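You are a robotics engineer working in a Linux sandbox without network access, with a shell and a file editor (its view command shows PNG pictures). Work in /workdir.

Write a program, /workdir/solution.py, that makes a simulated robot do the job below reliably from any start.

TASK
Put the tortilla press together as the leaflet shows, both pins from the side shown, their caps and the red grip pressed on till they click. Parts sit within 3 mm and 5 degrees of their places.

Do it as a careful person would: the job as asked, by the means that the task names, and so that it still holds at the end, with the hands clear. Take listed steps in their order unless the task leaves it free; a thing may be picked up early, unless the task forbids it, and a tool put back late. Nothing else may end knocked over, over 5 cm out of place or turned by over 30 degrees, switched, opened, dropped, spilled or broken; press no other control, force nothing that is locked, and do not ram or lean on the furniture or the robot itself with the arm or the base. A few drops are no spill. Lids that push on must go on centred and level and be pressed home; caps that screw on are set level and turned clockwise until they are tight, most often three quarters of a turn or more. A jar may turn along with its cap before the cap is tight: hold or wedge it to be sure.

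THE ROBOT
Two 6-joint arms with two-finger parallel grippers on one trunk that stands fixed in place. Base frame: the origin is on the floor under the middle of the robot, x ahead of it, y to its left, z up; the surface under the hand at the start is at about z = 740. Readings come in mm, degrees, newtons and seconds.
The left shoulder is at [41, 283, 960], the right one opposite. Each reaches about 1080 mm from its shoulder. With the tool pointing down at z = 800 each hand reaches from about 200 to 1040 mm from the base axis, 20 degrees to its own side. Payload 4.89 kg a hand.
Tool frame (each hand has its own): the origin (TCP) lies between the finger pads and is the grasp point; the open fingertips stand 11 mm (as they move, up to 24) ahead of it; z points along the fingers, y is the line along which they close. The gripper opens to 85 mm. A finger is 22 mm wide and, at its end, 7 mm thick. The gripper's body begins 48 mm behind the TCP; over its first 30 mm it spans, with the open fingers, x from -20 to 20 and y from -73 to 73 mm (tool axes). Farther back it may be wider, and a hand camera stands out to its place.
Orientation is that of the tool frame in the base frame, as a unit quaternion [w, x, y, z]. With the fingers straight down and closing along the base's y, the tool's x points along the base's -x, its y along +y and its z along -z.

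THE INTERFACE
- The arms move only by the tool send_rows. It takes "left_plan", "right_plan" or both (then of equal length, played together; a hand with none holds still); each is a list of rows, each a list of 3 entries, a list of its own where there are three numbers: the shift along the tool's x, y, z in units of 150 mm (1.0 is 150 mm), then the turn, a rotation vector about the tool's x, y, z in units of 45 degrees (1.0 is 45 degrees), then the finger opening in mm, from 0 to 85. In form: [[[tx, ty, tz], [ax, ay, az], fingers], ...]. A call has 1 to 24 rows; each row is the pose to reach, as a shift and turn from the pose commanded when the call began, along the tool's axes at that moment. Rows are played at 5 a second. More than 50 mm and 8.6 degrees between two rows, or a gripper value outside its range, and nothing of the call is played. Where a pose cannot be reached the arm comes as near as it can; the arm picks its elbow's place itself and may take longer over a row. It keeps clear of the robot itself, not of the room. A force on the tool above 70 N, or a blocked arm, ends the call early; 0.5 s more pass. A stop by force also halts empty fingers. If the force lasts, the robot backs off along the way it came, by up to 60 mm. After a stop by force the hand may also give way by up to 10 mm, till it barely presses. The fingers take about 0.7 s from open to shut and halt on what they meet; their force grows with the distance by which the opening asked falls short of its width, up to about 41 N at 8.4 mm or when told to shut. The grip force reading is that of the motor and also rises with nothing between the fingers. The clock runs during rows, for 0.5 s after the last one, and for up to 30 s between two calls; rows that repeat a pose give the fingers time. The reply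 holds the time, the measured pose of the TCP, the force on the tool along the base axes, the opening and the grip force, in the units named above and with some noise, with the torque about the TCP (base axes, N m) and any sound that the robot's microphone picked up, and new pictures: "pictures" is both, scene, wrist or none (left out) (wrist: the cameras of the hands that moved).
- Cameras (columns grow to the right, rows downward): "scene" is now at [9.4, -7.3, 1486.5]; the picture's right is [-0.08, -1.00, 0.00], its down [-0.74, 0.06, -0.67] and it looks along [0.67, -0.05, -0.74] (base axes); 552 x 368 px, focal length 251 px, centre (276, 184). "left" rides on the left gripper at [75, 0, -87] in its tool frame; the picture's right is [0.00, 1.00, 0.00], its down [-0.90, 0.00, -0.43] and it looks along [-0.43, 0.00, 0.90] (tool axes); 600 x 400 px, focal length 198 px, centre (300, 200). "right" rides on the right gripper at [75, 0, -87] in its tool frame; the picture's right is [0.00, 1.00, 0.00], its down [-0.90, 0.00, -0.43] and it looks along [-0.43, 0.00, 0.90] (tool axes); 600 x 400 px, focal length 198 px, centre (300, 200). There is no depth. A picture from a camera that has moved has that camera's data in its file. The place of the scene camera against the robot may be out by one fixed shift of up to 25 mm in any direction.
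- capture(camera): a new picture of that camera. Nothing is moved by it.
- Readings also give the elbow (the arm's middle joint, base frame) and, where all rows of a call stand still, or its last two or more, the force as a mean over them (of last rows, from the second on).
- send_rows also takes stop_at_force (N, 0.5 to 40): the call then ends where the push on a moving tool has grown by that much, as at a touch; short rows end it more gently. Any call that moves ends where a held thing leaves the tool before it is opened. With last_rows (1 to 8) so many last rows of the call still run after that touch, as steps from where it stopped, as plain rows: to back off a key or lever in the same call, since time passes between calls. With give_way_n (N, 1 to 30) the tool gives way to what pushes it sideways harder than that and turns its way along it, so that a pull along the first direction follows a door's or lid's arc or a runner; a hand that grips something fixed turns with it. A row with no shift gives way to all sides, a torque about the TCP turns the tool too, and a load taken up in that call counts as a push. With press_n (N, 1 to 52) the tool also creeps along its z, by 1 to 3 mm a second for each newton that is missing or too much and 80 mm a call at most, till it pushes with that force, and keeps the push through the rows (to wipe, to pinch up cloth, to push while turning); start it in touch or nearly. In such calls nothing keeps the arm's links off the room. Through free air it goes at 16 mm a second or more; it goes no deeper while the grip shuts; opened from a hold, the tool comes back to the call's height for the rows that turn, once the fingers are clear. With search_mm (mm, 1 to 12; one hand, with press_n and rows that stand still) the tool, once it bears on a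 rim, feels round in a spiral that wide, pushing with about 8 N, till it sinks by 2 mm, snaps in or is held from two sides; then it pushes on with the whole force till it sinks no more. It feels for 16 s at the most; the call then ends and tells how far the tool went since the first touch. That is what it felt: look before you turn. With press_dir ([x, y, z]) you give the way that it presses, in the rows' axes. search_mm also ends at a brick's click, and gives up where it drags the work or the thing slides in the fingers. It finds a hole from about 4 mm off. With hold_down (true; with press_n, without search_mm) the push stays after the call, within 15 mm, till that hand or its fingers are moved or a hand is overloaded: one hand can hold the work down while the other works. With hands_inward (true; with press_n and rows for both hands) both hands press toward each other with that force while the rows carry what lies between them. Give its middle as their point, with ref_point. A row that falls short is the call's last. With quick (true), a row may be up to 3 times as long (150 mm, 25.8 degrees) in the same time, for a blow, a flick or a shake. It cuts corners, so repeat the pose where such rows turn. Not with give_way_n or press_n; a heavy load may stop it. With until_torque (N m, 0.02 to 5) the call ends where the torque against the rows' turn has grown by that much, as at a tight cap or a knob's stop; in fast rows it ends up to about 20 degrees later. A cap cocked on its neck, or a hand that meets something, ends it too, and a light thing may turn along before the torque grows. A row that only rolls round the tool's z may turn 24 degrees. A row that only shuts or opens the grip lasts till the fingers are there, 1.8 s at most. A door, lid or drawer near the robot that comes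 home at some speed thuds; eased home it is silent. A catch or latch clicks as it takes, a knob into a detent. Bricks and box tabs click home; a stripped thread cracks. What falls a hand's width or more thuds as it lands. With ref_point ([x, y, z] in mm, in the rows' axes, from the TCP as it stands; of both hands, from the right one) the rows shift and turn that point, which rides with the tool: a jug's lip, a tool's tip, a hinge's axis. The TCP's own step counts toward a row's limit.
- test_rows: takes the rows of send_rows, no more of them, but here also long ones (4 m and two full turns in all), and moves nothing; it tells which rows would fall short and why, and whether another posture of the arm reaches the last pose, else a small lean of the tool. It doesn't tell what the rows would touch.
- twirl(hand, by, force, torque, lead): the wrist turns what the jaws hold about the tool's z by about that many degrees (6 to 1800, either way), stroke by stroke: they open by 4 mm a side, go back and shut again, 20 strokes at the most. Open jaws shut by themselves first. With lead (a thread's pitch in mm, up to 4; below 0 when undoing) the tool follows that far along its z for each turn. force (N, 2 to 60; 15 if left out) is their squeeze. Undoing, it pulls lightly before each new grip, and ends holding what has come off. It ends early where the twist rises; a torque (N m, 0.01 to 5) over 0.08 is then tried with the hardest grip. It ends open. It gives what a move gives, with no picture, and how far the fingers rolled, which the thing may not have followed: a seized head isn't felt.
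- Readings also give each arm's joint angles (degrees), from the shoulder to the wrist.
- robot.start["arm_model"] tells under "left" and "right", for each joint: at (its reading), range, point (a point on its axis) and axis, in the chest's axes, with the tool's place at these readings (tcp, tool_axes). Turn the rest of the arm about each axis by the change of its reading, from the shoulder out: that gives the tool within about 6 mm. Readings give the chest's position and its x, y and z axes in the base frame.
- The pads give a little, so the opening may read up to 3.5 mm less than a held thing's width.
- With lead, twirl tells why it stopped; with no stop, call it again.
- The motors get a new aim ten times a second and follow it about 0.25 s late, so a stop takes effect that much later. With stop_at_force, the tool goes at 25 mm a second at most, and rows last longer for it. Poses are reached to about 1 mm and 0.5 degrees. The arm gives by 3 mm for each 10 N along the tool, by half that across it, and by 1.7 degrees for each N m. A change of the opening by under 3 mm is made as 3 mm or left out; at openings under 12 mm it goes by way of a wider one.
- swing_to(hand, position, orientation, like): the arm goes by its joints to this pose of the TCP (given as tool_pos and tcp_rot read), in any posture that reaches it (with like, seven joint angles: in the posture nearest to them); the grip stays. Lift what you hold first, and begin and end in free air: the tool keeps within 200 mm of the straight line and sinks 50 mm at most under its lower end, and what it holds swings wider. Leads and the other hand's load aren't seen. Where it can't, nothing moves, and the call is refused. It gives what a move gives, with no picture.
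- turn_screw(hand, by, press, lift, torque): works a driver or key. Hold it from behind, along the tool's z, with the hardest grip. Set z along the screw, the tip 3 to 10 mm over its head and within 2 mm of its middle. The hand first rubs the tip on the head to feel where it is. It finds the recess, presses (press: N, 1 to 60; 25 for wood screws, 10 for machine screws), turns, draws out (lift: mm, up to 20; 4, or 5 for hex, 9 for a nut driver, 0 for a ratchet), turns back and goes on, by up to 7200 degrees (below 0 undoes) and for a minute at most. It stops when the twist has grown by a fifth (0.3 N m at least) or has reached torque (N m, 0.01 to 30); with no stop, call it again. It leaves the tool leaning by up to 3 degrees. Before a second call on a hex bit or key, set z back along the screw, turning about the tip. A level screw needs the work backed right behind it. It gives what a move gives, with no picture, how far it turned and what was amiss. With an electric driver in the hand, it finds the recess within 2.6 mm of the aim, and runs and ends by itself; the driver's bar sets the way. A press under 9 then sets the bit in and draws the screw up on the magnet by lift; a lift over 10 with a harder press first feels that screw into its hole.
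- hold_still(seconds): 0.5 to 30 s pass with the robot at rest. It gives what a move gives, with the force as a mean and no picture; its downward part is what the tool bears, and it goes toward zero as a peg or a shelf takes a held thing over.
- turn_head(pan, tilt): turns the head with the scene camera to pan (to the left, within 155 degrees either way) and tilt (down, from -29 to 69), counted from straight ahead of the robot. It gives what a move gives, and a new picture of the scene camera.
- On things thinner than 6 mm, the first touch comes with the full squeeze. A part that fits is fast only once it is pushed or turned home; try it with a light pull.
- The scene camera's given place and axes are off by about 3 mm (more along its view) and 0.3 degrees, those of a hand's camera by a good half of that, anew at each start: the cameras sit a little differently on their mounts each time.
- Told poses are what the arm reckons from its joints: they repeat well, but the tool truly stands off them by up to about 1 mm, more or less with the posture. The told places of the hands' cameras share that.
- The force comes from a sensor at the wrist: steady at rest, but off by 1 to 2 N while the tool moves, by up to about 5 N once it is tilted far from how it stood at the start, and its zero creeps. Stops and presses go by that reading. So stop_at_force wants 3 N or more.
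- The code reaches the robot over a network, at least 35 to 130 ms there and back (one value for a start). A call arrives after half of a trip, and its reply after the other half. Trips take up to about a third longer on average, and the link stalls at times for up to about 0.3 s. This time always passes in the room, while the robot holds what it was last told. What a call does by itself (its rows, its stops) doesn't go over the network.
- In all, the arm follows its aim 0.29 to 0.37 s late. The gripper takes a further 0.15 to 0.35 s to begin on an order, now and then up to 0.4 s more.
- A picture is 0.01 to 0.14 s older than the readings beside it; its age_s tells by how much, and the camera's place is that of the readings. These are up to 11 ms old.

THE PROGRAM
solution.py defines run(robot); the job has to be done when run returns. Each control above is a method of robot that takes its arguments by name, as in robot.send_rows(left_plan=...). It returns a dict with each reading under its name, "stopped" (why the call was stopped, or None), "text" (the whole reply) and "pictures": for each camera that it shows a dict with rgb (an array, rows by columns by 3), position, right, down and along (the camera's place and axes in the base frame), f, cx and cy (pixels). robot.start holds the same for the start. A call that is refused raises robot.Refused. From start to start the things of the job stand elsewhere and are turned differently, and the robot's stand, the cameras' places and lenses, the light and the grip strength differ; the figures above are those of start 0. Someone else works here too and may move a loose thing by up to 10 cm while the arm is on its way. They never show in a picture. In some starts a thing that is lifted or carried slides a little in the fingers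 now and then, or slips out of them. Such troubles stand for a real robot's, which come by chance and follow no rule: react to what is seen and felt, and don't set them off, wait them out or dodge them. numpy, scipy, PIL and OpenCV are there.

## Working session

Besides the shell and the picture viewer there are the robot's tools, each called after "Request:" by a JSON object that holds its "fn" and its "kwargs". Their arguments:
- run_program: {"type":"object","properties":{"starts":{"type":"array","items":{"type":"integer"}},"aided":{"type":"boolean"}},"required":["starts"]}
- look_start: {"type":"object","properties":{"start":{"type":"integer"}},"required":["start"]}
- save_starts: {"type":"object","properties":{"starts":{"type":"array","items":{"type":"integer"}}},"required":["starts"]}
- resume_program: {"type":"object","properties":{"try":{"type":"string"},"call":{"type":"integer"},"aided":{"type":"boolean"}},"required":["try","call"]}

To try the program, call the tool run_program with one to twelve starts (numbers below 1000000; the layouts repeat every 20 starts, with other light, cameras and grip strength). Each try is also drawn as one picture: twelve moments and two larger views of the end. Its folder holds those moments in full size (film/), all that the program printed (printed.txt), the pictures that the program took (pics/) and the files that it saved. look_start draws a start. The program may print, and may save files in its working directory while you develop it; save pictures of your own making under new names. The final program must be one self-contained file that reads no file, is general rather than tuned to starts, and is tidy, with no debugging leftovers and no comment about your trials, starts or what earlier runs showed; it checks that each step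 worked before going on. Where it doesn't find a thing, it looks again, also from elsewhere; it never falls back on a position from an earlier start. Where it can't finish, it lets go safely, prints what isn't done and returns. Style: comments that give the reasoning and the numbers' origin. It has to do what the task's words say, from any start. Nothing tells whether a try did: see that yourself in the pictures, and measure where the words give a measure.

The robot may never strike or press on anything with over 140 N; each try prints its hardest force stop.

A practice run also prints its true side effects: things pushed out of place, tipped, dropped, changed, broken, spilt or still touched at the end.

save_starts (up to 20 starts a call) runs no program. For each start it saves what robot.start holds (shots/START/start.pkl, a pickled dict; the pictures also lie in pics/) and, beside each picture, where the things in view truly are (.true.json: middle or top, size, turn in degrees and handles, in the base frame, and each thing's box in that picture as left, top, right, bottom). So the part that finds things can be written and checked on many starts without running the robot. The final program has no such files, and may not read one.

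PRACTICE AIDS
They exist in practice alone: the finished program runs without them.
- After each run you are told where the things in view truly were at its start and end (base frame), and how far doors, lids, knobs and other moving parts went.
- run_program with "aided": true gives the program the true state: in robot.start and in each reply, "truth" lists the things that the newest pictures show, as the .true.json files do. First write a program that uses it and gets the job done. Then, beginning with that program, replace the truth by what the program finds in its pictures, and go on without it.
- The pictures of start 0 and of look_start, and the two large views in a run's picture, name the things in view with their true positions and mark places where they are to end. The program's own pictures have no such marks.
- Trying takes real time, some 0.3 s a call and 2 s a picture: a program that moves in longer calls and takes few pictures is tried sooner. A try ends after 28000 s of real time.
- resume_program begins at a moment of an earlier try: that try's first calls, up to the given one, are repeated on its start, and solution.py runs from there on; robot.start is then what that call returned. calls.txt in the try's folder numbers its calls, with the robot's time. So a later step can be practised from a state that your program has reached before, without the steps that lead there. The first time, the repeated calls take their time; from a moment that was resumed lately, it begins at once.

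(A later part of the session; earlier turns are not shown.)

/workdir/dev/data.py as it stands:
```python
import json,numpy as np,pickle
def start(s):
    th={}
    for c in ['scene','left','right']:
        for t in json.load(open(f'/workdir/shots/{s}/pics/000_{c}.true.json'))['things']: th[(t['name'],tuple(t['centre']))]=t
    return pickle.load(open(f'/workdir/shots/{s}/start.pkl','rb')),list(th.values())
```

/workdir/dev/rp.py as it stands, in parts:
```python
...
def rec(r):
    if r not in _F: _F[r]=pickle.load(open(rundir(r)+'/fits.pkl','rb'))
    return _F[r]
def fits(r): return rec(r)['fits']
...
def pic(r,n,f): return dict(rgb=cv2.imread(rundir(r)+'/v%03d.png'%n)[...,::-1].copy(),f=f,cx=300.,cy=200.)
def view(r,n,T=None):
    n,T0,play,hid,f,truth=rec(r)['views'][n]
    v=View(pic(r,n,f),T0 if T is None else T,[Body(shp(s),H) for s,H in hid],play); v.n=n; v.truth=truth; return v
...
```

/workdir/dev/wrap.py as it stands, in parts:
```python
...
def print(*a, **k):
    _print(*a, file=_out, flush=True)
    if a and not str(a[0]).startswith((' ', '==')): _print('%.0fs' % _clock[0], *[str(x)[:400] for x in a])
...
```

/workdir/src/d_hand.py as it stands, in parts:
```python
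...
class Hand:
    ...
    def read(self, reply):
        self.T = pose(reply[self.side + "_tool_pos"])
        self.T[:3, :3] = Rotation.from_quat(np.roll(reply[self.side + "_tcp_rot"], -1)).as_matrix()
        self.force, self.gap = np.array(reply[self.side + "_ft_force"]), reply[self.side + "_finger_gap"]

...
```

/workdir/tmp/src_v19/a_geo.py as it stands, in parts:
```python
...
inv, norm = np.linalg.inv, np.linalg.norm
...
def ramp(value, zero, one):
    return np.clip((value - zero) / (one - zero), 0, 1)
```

View /workdir/tmp/a.png

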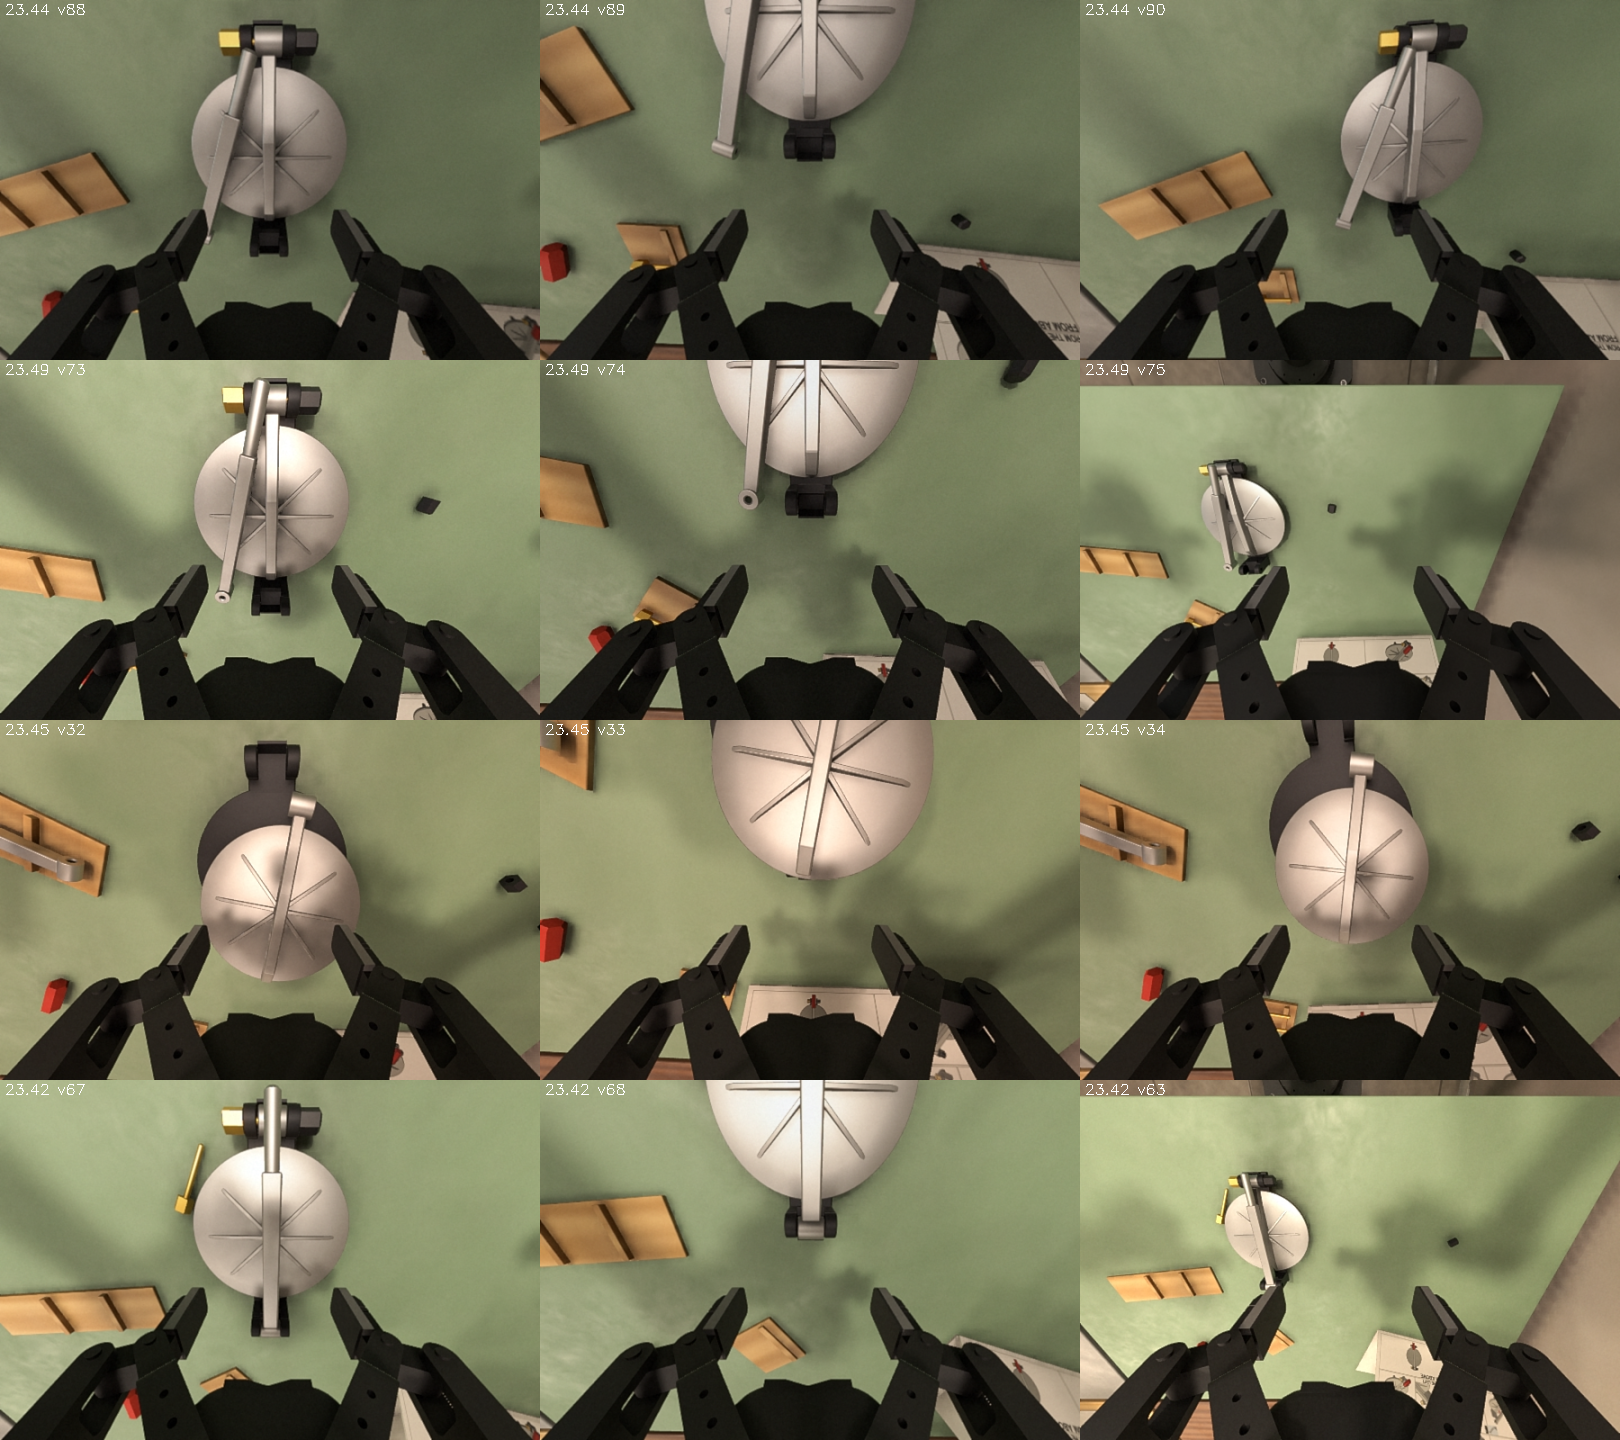

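```bash
cd /workdir && for f in runs/01[2-9]*/log.txt; do grep -H -B2 "left the tool\|slipped" $f | grep -v "^--" | cut -c6-190 | grep -v "fit \|Looking" ; done | head -60
```

```text
013_start1/log.txt-   41s place_base l [ 477.  -107.8  794.8] F [-0.2 -0.1  0.1] gap 66.5  
013_start1/log.txt-   43s place_base l [ 477.  -108.   794.9] F [-0.3  1.5  0.8] gap 44.1  
013_start1/log.txt:   49s place_base l [466.5 -94.4 795.3] F [-0.5 -1.1  0.7] gap 0.0 stopped in row 23 (left hand): the held thing left the tool; the commanded pose is now the measured
013_start1/log.txt:base: stopped in row 23 (left hand): the held thing left the tool; the commanded pose is now the measured one
013_start1/log.txt:   50s travel l [465.9 -94.  822.6] F [ 0.   0.9 -0.1] gap 0.0 stopped in row 1 (left hand): the held thing left the tool; the commanded pose is now the measured one 
013_start1/log.txt-  File "solution.py", line 431, in play
013_start1/log.txt-    raise Trouble(reply["stopped"])
013_start1/log.txt:<run_path>.Trouble: stopped in row 23 (left hand): the held thing left the tool; the commanded pose is now the measured one
013_start1/log.txt-  File "solution.py", line 431, in play
013_start1/log.txt-    raise Trouble(reply["stopped"])
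013_start1/log.txt:<run_path>.Trouble: stopped in row 1 (left hand): the held thing left the tool; the commanded pose is now the measured one
013_start3/log.txt-   33s place_base l [ 712.6 -106.5  771.3] F [-0.4  0.   0.3] gap 66.5  
013_start3/log.txt-   35s place_base l [ 712.5 -106.5  771.2] F [-0.9 -1.4  1.1] gap 44.1  
013_start3/log.txt:   39s place_base l [544.6 -36.1 771. ] F [ 0.1 -0.1  0.6] gap 19.2 stopped in row 16 (left hand): the held thing left the tool; the commanded pose is now the measure
013_start3/log.txt:base: stopped in row 16 (left hand): the held thing left the tool; the commanded pose is now the measured one
013_start3/log.txt-   69s place_base l [597.3 -46.1 771.6] F [ 0.1 -0.4  0.5] gap 66.5  
013_start3/log.txt-   72s place_base l [597.2 -46.1 771.6] F [0.  0.3 0.6] gap 44.1  
013_start3/log.txt:   75s place_base l [438.6  10.8 772. ] F [0.4 0.3 0.7] gap 0.3 stopped in row 17 (left hand): the held thing left the tool; the commanded pose is now the measured on
013_start3/log.txt:base: stopped in row 17 (left hand): the held thing left the tool; the commanded pose is now the measured one
013_start4/log.txt-   36s place_base r [601.5 -68.3 771.5] F [1.3 0.1 0.6] gap 66.4  
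013_start4/log.txt-   38s place_base r [601.2 -67.8 771.7] F [ 0.1 -0.3  0.1] gap 44.0  
013_start4/log.txt:   42s place_base r [428.9 -69.1 772.3] F [0.5 0.3 0.6] gap 0.0 stopped in row 16 (right hand): the held thing left the tool; the commanded pose is now the measured o
013_start4/log.txt:base: stopped in row 16 (right hand): the held thing left the tool; the commanded pose is now the measured one
013_start5/log.txt-   43s place_base r [526.6 -57.9 796.1] F [-0.3  0.1  0.9] gap 65.9  
013_start5/log.txt-   45s place_base r [526.3 -58.3 796.1] F [-1.2  0.2  1.8] gap 44.1  
013_start5/log.txt:   53s place_base r [503.6 103.6 797.6] F [-0.4 -0.3  0.5] gap 0.0 stopped in row 5 (right hand): the held thing left the tool; the commanded pose is now the measured
013_start5/log.txt:base: stopped in row 5 (right hand): the held thing left the tool; the commanded pose is now the measured one
013_start7/log.txt-   36s place_base r [654.5  11.3 797.4] F [0.1 0.5 0.5] gap 66.3  
013_start7/log.txt-   38s place_base r [654.1  11.4 797.5] F [-0.3  0.6  0.9] gap 44.1  
013_start7/log.txt:   41s place_base r [526.5  68.4 797.7] F [ 0.6 -0.4  0.9] gap 0.0 stopped in row 12 (right hand): the held thing left the tool; the commanded pose is now the measure
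013_start7/log.txt:base: stopped in row 12 (right hand): the held thing left the tool; the commanded pose is now the measured one
013_start7/log.txt-   70s place_base r [533.9  36.8 797.2] F [ 0.  -0.3  0.8] gap 66.0  
013_start7/log.txt-   72s place_base r [533.2  36.8 797.1] F [-5.1 -1.3  2.3] gap 44.1  
013_start7/log.txt:   77s place_base r [521.2  84.7 798.4] F [3.7 6.2 0.4] gap 0.0 stopped in row 24 (right hand): the held thing left the tool; the commanded pose is now the measured o
013_start7/log.txt:base: stopped in row 24 (right hand): the held thing left the tool; the commanded pose is now the measured one
013_start7/log.txt-   107s place_base r [498.5  56.  798.1] F [ 0.6  0.2 -0.1] gap 66.0  
013_start7/log.txt-   109s place_base r [498.8  56.1 798.2] F [-0.3 -0.4  0.9] gap 44.1  
013_start7/log.txt:   117s place_base r [594.9  -7.5 798.7] F [ 2.4 -0.1  1.2] gap 0.0 stopped in row 8 (right hand): the held thing left the tool; the commanded pose is now the measure
013_start7/log.txt:base: stopped in row 8 (right hand): the held thing left the tool; the commanded pose is now the measured one
014_start1/log.txt-  v18 tool [450.1 -73.3 793.9] in base [ -9.5 114.9  53.9] -62.9 F [-5.3 -2.1 -0.5] gap 39.1 [562.0, -50.0, 774.0] 0
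014_start1/log.txt-  v19 tool [459.1 -84.5 793.4] in base [-10.1 115.1  53.4] -61.3 F [-2.8 -5.1  0.4] gap 39.1 [568.0, -49.0, 774.0] 0
014_start1/log.txt:   58s place_base l [466.6 -96.7 795.5] F [-5.1 -5.8  0.4] gap 0.0 stopped in row 2 (left hand): the held thing left the tool; the commanded pose is now the measured 
014_start1/log.txt: T stopped in row 2 (left hand): the held thing left the tool; the commanded pose is now the measured one
014_start1/log.txt-  v20 tool [466.6 -96.7 795.5] in base [-28.5 120.9  55.5] -52.3 F [-5.1 -5.8  0.4] gap 0.0 [577.0, -42.0, 774.0] 0
014_start1/log.txt:   59s place_base l [483.2 -98.3 794.5] F [-0.7 -0.1  0.8] gap 0.0 stopped in row 2 (left hand): the held thing left the tool; the commanded pose is now the measured 
014_start1/log.txt: T stopped in row 2 (left hand): the held thing left the tool; the commanded pose is now the measured one
017_start7/log.txt-   263s #146 close_on r [ 626.6 -301.5  773.1] F [0.6 0.9 1. ] gap 34.5  
017_start7/log.txt-   265s #147 close_on r [ 626.6 -301.5  773.2] F [0.7 0.8 1.1] gap 18.3  
017_start7/log.txt:   274s #149 travel r [ 393.6 -140.5  830.4] F [-0.4  0.6  0.3] gap 0.0 stopped in row 12 (right hand): the held thing left the tool; the commanded pose is now the me
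017_start7/log.txt-   697s #378 close_on r [504.6 -18.2 814.6] F [-0.6  0.8  1.8] gap 31.5  
017_start7/log.txt-   699s #379 close_on r [504.6 -18.2 814.7] F [-1.1 -0.3  3. ] gap 15.9  
017_start7/log.txt:   701s #380 travel r [503.9 -18.4 843.3] F [-0.9  0.1  1.7] gap 0.0 stopped in row 2 (right hand): the held thing left the tool; the commanded pose is now the measur
017_start7/log.txt-   823s #450 close_on r [503.7 -17.7 815.2] F [0.  0.7 2.2] gap 31.5  
017_start7/log.txt-   825s #451 close_on r [503.7 -17.8 815.2] F [0.  0.3 2.5] gap 15.9  
017_start7/log.txt:   826s #452 travel r [503.7 -18.9 843.1] F [-0.7  0.8  1.1] gap 0.0 stopped in row 2 (right hand): the held thing left the tool; the commanded pose is now the measur
018_start7/log.txt:   708s #7 _run r [504.6 -18.3 838.3] F [ 0.2 -1.   1.2] gap 0.0 stopped in row 3 (right hand): the held thing left the tool; the commanded pose is now the measured o
018_start7/log.txt:lift: 2([ 0.  0. -0.] 15.9) 4([ 0. -0. -0.] 15.9) 7([ 0.  0. -0.] 15.9) 10([-0.  0.  1.] 15.9) 14([-1.  0.  1.] 15.9) 18([ 0.  0. -1.] 15.9)stopped in row 3 (right ha
018_start7/log.txt-   712s #10 _run r [504.7 -17.8 826. ] F [ 0.  -0.7  5.4] gap 32.1  
018_start7/log.txt-   714s #11 _run r [505.2 -17.5 828.2] F [-0.2  0.4  9.8] gap 0.0  
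018_start7/log.txt:   715s #12 _run r [504.9 -18.5 841.9] F [0.1 0.1 1. ] gap 0.0 stopped in row 2 (right hand): the held thing left the tool; the commanded pose is now the measured one
```

```bash
cd /workdir && cat > tmp/t1.py <<'E'
exec(open("/workdir/dev/vt.py").read()); exec(open("/workdir/dev/rp.py").read())
I=[]
for r,n in (('23.44',88),('23.49',73),('23.42',67),('23.44',90)):
    v=view(r,n); lv=np.log(v.light).mean(2).astype('f4')
    bh=cv2.morphologyEx(lv,cv2.MORPH_BLACKHAT,np.ones((5,5)))
    a=pic(r,n,1)['rgb'][...,::-1]
    g=v.colours['grey']; x0=190 if n!=90 else 270
    col=[cv2.resize(i[10:290,x0:x0+200],None,fx=2,fy=2,interpolation=cv2.INTER_CUBIC) for i in (a,cv2.cvtColor(np.uint8(255*g*ramp(bh,0.3,0.1)),8))]
    I.append(np.vstack(col))
cv2.imwrite('tmp/a.png',np.hstack(I))
E
python tmp/t1.py
```

```text
(no output)
```

View /workdir/tmp/a.png

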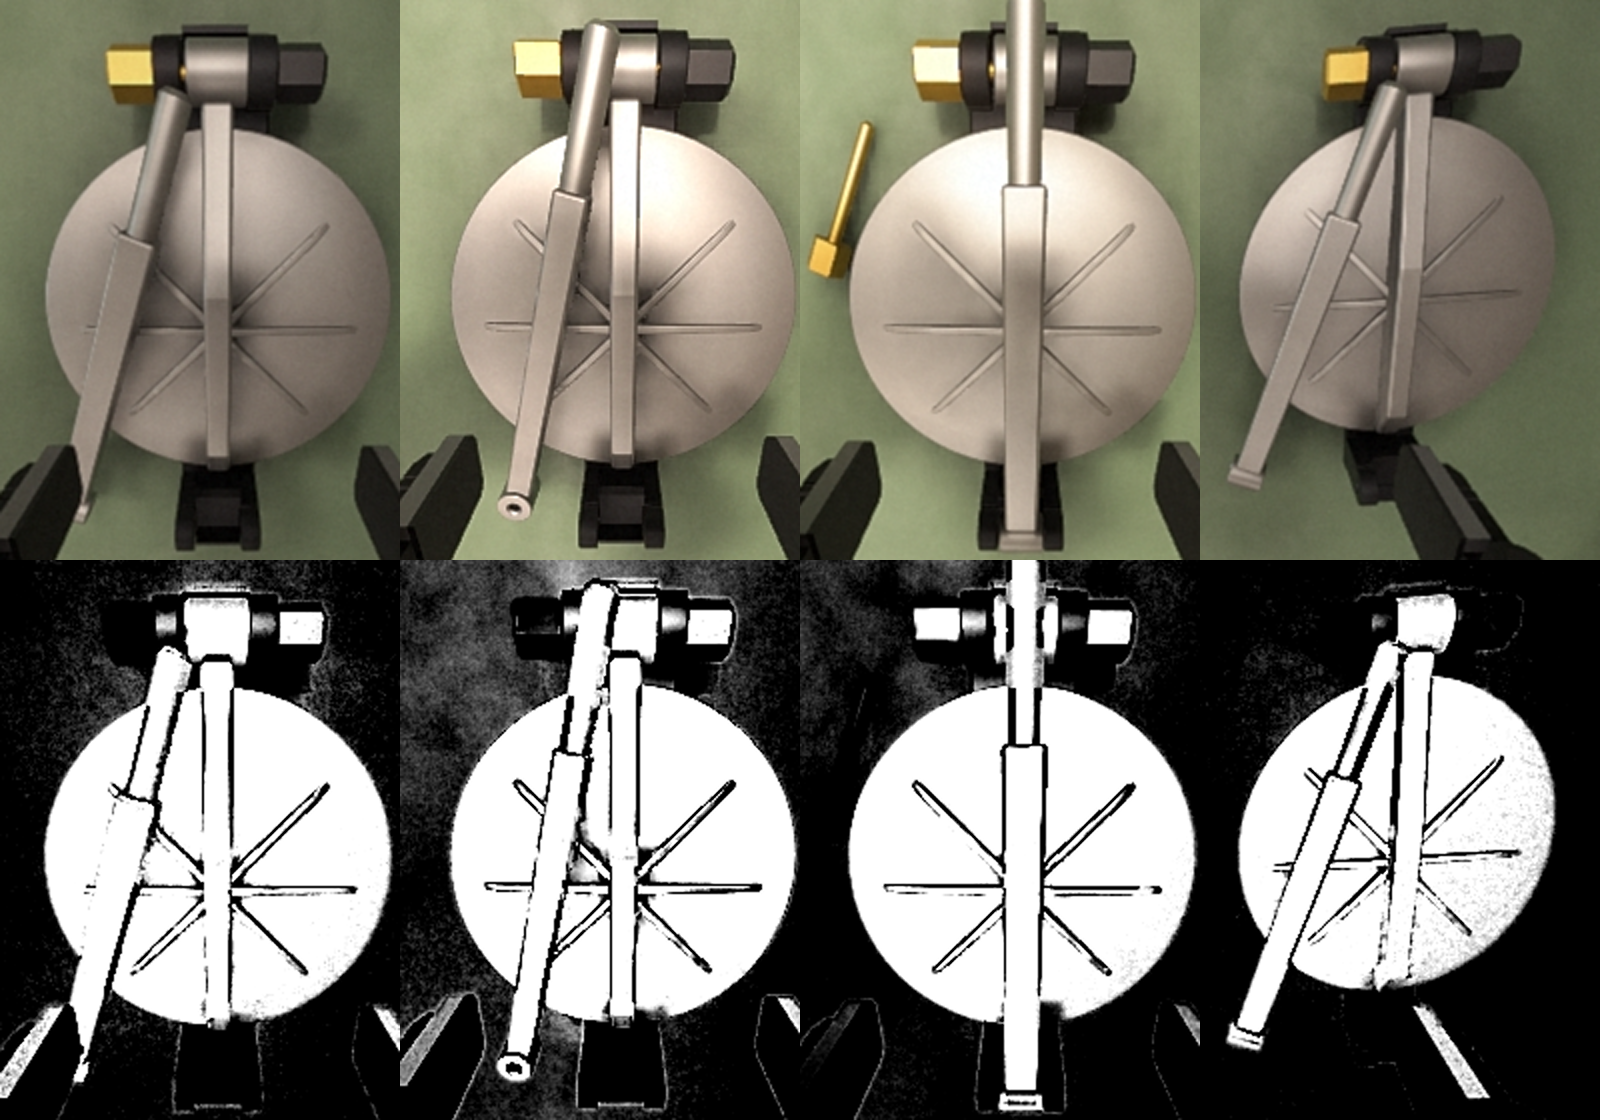

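```bash
cd /workdir && cat > tmp/episodes.py <<'E'
# list the find episodes of runs: (run, part name, view A, hover views)
exec(open("/workdir/dev/vt.py").read()); exec(open("/workdir/src/d_hand.py").read()); exec(open("/workdir/src/e_job.py").read()); exec(open("/workdir/dev/rp.py").read())
import re
def episodes(pat):
    out=[]
    for d in sorted(glob.glob('/workdir/runs/%s_*'%pat)):
        r='%d.%s'%(int(d.split('/')[-1][:3]),d.split('start')[1])
        if not glob.glob(d+'/fits.pkl'): continue
        F=fits(r); V=rec(r)['views']; last=None; seen=set()
        for k,e in enumerate(F):
            if e['who'][0]=='inspect': last=k
            if e['who'][0]=='refine' and last is not None and isinstance(e['bodies'][0][0],str) and e['bodies'][0][0]!='press base':
                ns=[w[0] for w in e['views']]; z=V[ns[0]][1][2,3]
                if 960<z<1000:
                    key=ns[0]
                    if key not in seen: seen.add(key); out.append(dict(r=r,name=e['bodies'][0][0],views=ns,insp=last,k=k))
                    elif len(ns)>len(out[-1]['views']): out[-1]['views']=ns
    return out
if __name__=='__main__' and len(sys.argv)>1:
    prev=None
    for ep in episodes(sys.argv[1]):
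        V=rec(ep['r'])['views']; cam=V[ep['views'][0]][1][:3,3]
        ts=[t for t in V[ep['views'][0]][5] if t['name']==ep['name']]
        if not ts: continue
        t=min(ts,key=lambda t:norm(np.array(t['centre'][:2])-cam[:2]-(75,0)))
        key=(ep['r'],tuple(t['centre']))
        nominal={'press plate':753,'press lever':762,'hinge pin':755,'pin cap':748,'lever grip':752}[ep['name']]
        if (abs(t['centre'][2]-nominal)>1 or t['tilt'] not in (0,90)) and key!=prev: print(ep,t['centre'],t['yaw'],t['tilt'])
        prev=key
E
python tmp/episodes.py 023; python tmp/episodes.py 019;  python tmp/episodes.py 017
```

```text
{'r': '23.40', 'name': 'press lever', 'views': [63, 64], 'insp': 168, 'k': 177} [585.0, -149.0, 748.0] 120.0 91
{'r': '23.40', 'name': 'hinge pin', 'views': [76, 77], 'insp': 204, 'k': 213} [679.0, -133.0, 746.0] 70.0 95
{'r': '23.41', 'name': 'press plate', 'views': [34, 35], 'insp': 40, 'k': 53} [620.0, 101.0, 767.0] 0.0 8
{'r': '23.43', 'name': 'hinge pin', 'views': [95, 96], 'insp': 195, 'k': 204} [776.0, -193.0, 746.0] -68.0 95
{'r': '23.43', 'name': 'lever grip', 'views': [137], 'insp': 301, 'k': 306} [413.0, 2.0, 773.0] 114.0 142
{'r': '23.43', 'name': 'lever grip', 'views': [188], 'insp': 399, 'k': 404} [492.0, -64.0, 796.0] 78.0 99
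{'r': '23.44', 'name': 'press plate', 'views': [31, 32], 'insp': 38, 'k': 47} [503.0, 37.0, 776.0] -124.0 0
{'r': '23.44', 'name': 'press lever', 'views': [90], 'insp': 227, 'k': 236} [538.0, -73.0, 778.0] -107.0 84
{'r': '23.45', 'name': 'press plate', 'views': [34], 'insp': 46, 'k': 59} [549.0, -14.0, 799.0] -95.0 15
{'r': '23.46', 'name': 'press plate', 'views': [42, 43], 'insp': 60, 'k': 73} [559.0, 154.0, 771.0] -121.0 12
{'r': '23.47', 'name': 'hinge pin', 'views': [70, 71], 'insp': 217, 'k': 224} [658.0, -80.0, 746.0] 68.0 95
{'r': '23.47', 'name': 'lever grip', 'views': [96, 97], 'insp': 283, 'k': 286} [470.0, -216.0, 759.0] -106.0 90
{'r': '23.47', 'name': 'lever grip', 'views': [108], 'insp': 298, 'k': 303} [363.0, -7.0, 774.0] -115.0 145
{'r': '23.47', 'name': 'lever grip', 'views': [139], 'insp': 350, 'k': 355} [460.0, -20.0, 795.0] 178.0 105
{'r': '23.47', 'name': 'lever grip', 'views': [158], 'insp': 387, 'k': 392} [534.0, -73.0, 795.0] 176.0 105
{'r': '23.48', 'name': 'press plate', 'views': [46, 47], 'insp': 62, 'k': 77} [517.0, 104.0, 773.0] -67.0 13
{'r': '23.48', 'name': 'press plate', 'views': [68, 69], 'insp': 115, 'k': 128} [492.0, 98.0, 767.0] -82.0 10
{'r': '23.49', 'name': 'hinge pin', 'views': [45, 46], 'insp': 88, 'k': 107} [806.0, -124.0, 746.0] -82.0 95
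{'r': '23.50', 'name': 'press plate', 'views': [38, 39], 'insp': 48, 'k': 61} [643.0, 131.0, 767.0] -67.0 8
{'r': '23.51', 'name': 'press plate', 'views': [24, 25], 'insp': 30, 'k': 43} [565.0, 147.0, 767.0] -131.0 11
{'r': '19.28', 'name': 'hinge pin', 'views': [78, 79], 'insp': 259, 'k': 262} [770.0, -173.0, 756.0] -156.0 91
{'r': '19.31', 'name': 'press lever', 'views': [57, 58], 'insp': 185, 'k': 202} [533.0, -100.0, 752.0] 149.0 93
{'r': '17.7', 'name': 'hinge pin', 'views': [40, 41], 'insp': 78, 'k': 87} [323.0, 9.0, 746.0] 24.0 95
{'r': '17.7', 'name': 'hinge pin', 'views': [73, 74], 'insp': 216, 'k': 223} [568.0, -70.0, 746.0] 146.0 95
```

```bash
cd /workdir && ls && wc -l src/*.py dev/*.py && cat build.sh && cat src/a_geo.py src/b_shapes.py
```

```text
__pycache__
build.sh
dev
lib0.py
pics
runs
shots
solution.py
src
start0
tmp
   68 src/a_geo.py
   81 src/b_shapes.py
  195 src/c_vision.py
  138 src/d_hand.py
  578 src/e_job.py
    8 dev/chk.py
    6 dev/data.py
   19 dev/drops.py
   58 dev/fit2.py
   63 dev/fitdims.py
   77 dev/geo0.py
   65 dev/mot0.py
   25 dev/rp.py
   29 dev/vt.py
   93 dev/wrap.py
 1503 total
#!/bin/bash
cd /workdir
cat src/*.py > solution.py
[ "$1" = final ] || cat dev/wrap.py >> solution.py
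[ "$1" = drops ] && cat dev/drops.py >> solution.py
python -m py_compile solution.py && wc -l solution.py
import collections
import contextlib
import copy
import itertools

import cv2
import numpy as np
from scipy import ndimage
from scipy.spatial import ConvexHull
from scipy.spatial.transform import Rotation

X, Y, Z = np.eye(3)
inv, norm = np.linalg.inv, np.linalg.norm


# ------------------------------------------------------------------ poses
# A pose is a 4 x 4 matrix. Lengths are in mm, angles in degrees, forces in N.

def pose(shift=(0, 0, 0), turn=(0, 0, 0)):
    """The pose with this shift and this rotation vector."""
    T = np.eye(4)
    T[:3, :3] = Rotation.from_rotvec(turn, degrees=True).as_matrix()
    T[:3, 3] = shift
    return T


def twist(T):
    """The shift and the rotation vector of a pose, as six numbers."""
    return np.r_[T[:3, 3], Rotation.from_matrix(T[:3, :3]).as_rotvec(degrees=True)]


def carry(T, points):
    """Points given in the frame T, in the frame that T is given in."""
    return np.asarray(points, float) @ T[:3, :3].T + T[:3, 3]


def raised(T, by):
    return pose(by * Z) @ T


def heading(T):
    """The compass direction of a frame's x axis."""
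    return np.degrees(np.arctan2(T[1, 0], T[0, 0]))


def wrap(angle):
    return (angle + 180) % 360 - 180


def flat(T, z):
    """A frame set level at this height."""
    return pose((T[0, 3], T[1, 3], z), heading(T) * Z)


def level(T):
    """A frame rolled about its x axis till its y axis is level: round parts fit in any roll."""
    return T @ pose(turn=-np.degrees(np.arctan2(T[2, 1], T[2, 2])) * X)


def upright(position, camera_side=180):
    """A tool with its fingers down; its camera stands out in this compass direction."""
    return pose(position, camera_side * Z) @ pose(turn=180 * X)


def ramp(value, zero, one):
    return np.clip((value - zero) / (one - zero), 0, 1)


# ------------------------------------------------------------------ shapes
# Sizes were measured on close pictures of the parts and with the fingers.

def box(x0, x1, y0, y1, z0, z1):
    return np.array(list(itertools.product((x0, x1), (y0, y1), (z0, z1))), float)


def turned(axis, *rings, at=(0, 0, 0), sides=24):
    """The corners of a round (or six-sided) piece, from its (place along the axis, radius)."""
    a = np.linspace(0, 2 * np.pi, sides, endpoint=False)[:, None]
    circle = np.cos(a) * np.roll(axis, 1) + np.sin(a) * np.roll(axis, 2)
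    return np.vstack([place * axis + radius * circle for place, radius in rings]) + at


def lug(x0, x1, y, z):
    """One cheek of a fork: a post with a round top about the pin's hole."""
    return np.vstack([turned(X, (x0, 11), (x1, 11), at=(0, y, z)), box(x0, x1, y - 11, y + 11, 20, z)])


class Shape:
    """A thing of one colour, made of convex pieces that are given by their corners."""

    def __init__(self, colour, *pieces):
        self.colour, self.pieces = colour, pieces
        self.faces = [np.unique(ConvexHull(p).equations.round(6), axis=0) for p in pieces]

    def hit(self, eye, rays):
        """At which multiple of each ray from the eye it meets the shape (inf: nowhere)."""
        first = np.full(len(rays), np.inf)
        for faces in self.faces:
            slope = rays @ faces[:, :3].T + 1e-12
            t = -(faces[:, :3] @ eye + faces[:, 3]) / slope
            enter, leave = np.where(slope < 0, t, 0).max(1), np.where(slope > 0, t, np.inf).min(1)
            first = np.where(enter < leave, np.minimum(first, enter), first)
        return first


# The base's frame lies on the table under the disc's middle, with y toward the tall fork.
# The leaflet has both pins go in from its +x side.
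LOW, TALL = np.array([0, -99, 33.]), np.array([0, 101, 57.])    # the forks' holes
BASE = Shape("black", turned(Z, (18, 83), (23, 83), sides=64), box(-22, 22, -114, 116, 18, 23),
             *[lug(x, x + 10, *hole[1:]) for x in (-22, 12) for hole in (LOW, TALL)],
             box(-12, 12, -113, -110, 20, 31), box(-12, 12, 111, 115, 20, 55), box(-12, 12, 89, 112, 20, 47))
# The plate's frame lies under its disc's middle, with the eye toward -y.
PLATE = Shape("grey", turned(Z, (0, 83), (3.5, 83), sides=64),
              np.array([[x, y, z] for x in (-6, 6) for y, z in
                        ((-92, 3), (-92, 14), (-20, 27), (60, 27), (82, 10), (82, 3))]),
              turned(X, (-11, 10), (11, 10), at=(0, -99, 10)))
# The lever's frame lies in its eye, with the bar and the spigot toward -y. Its flanks mirror what is
# round it, so only the top of the bar (16 by 14 mm) and of the spigot (12 mm thick) show as grey.
LEVER = Shape("grey", turned(X, (-10.7, 9.8), (10.7, 9.8)), box(-7.1, 7.1, -164.5, -7, 5, 7),
              turned(Y, (-214, 4), (-213, 5), (-164.5, 5), at=(0, 0, 1)))
# Pin, cap and grip lie along x, with the head or the closed end toward +x. The pin's frame lies
# under its head, the others' in their middle.
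PIN = Shape("brass", turned(X, (0, 9.24), (15, 9.24), (17, 7.5), sides=6), turned(X, (-55, 1.5), (-53, 2.9), (0, 2.9)))
CAP = Shape("black", turned(X, (-8.5, 9.24), (6.5, 9.24), (8.5, 7.3), sides=6))
CAP_ON_END = Shape("black", turned(Z, (1, 9.24), (16, 9.24), sides=6), turned(Z, (0, 7.3), (17, 7.3), sides=6))
GRIP = Shape("red", turned(X, (-35, 13.3), (32, 13.3), (35, 10), sides=6))


def fingertip(gap):
    """How far the fingertips stand ahead of the TCP: 11 mm open, 24 mm shut, on the links' arc."""
    return np.sqrt(57 ** 2 - (gap / 2 - 6) ** 2) - 33


def pads(gap, near=11):
    tip = fingertip(gap)
    return [box(-11, near, s * gap / 2, s * (gap / 2 + 7.5), tip - 37, tip) for s in (-1, 1)]


def linkage(gap):
    """Generous bounds on the gripper behind its pads, with the camera: they hide what lies behind."""
    tip, g = fingertip(gap), gap / 2
    return [np.vstack([box(-11, 11, s * (g + 3), s * (g + 13), tip - 9, tip - 8),
                       box(-15, 15, s * (g + 1), s * (g + 24), tip - 50, tip - 35)]) for s in (-1, 1)] + [
        np.vstack([box(-20, 20, s * (g - 1), s * (g + 27), tip - 50, tip - 42),
                   box(-20, 20, s * 5, s * 73, -80, -60)]) for s in (-1, 1)] + [
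        np.vstack([box(-21, 21, -40, 40, -50, -48), box(-40, 40, -45, 45, -250, -85)]),
        box(40, 100, -25, 25, -135, -100)]
```

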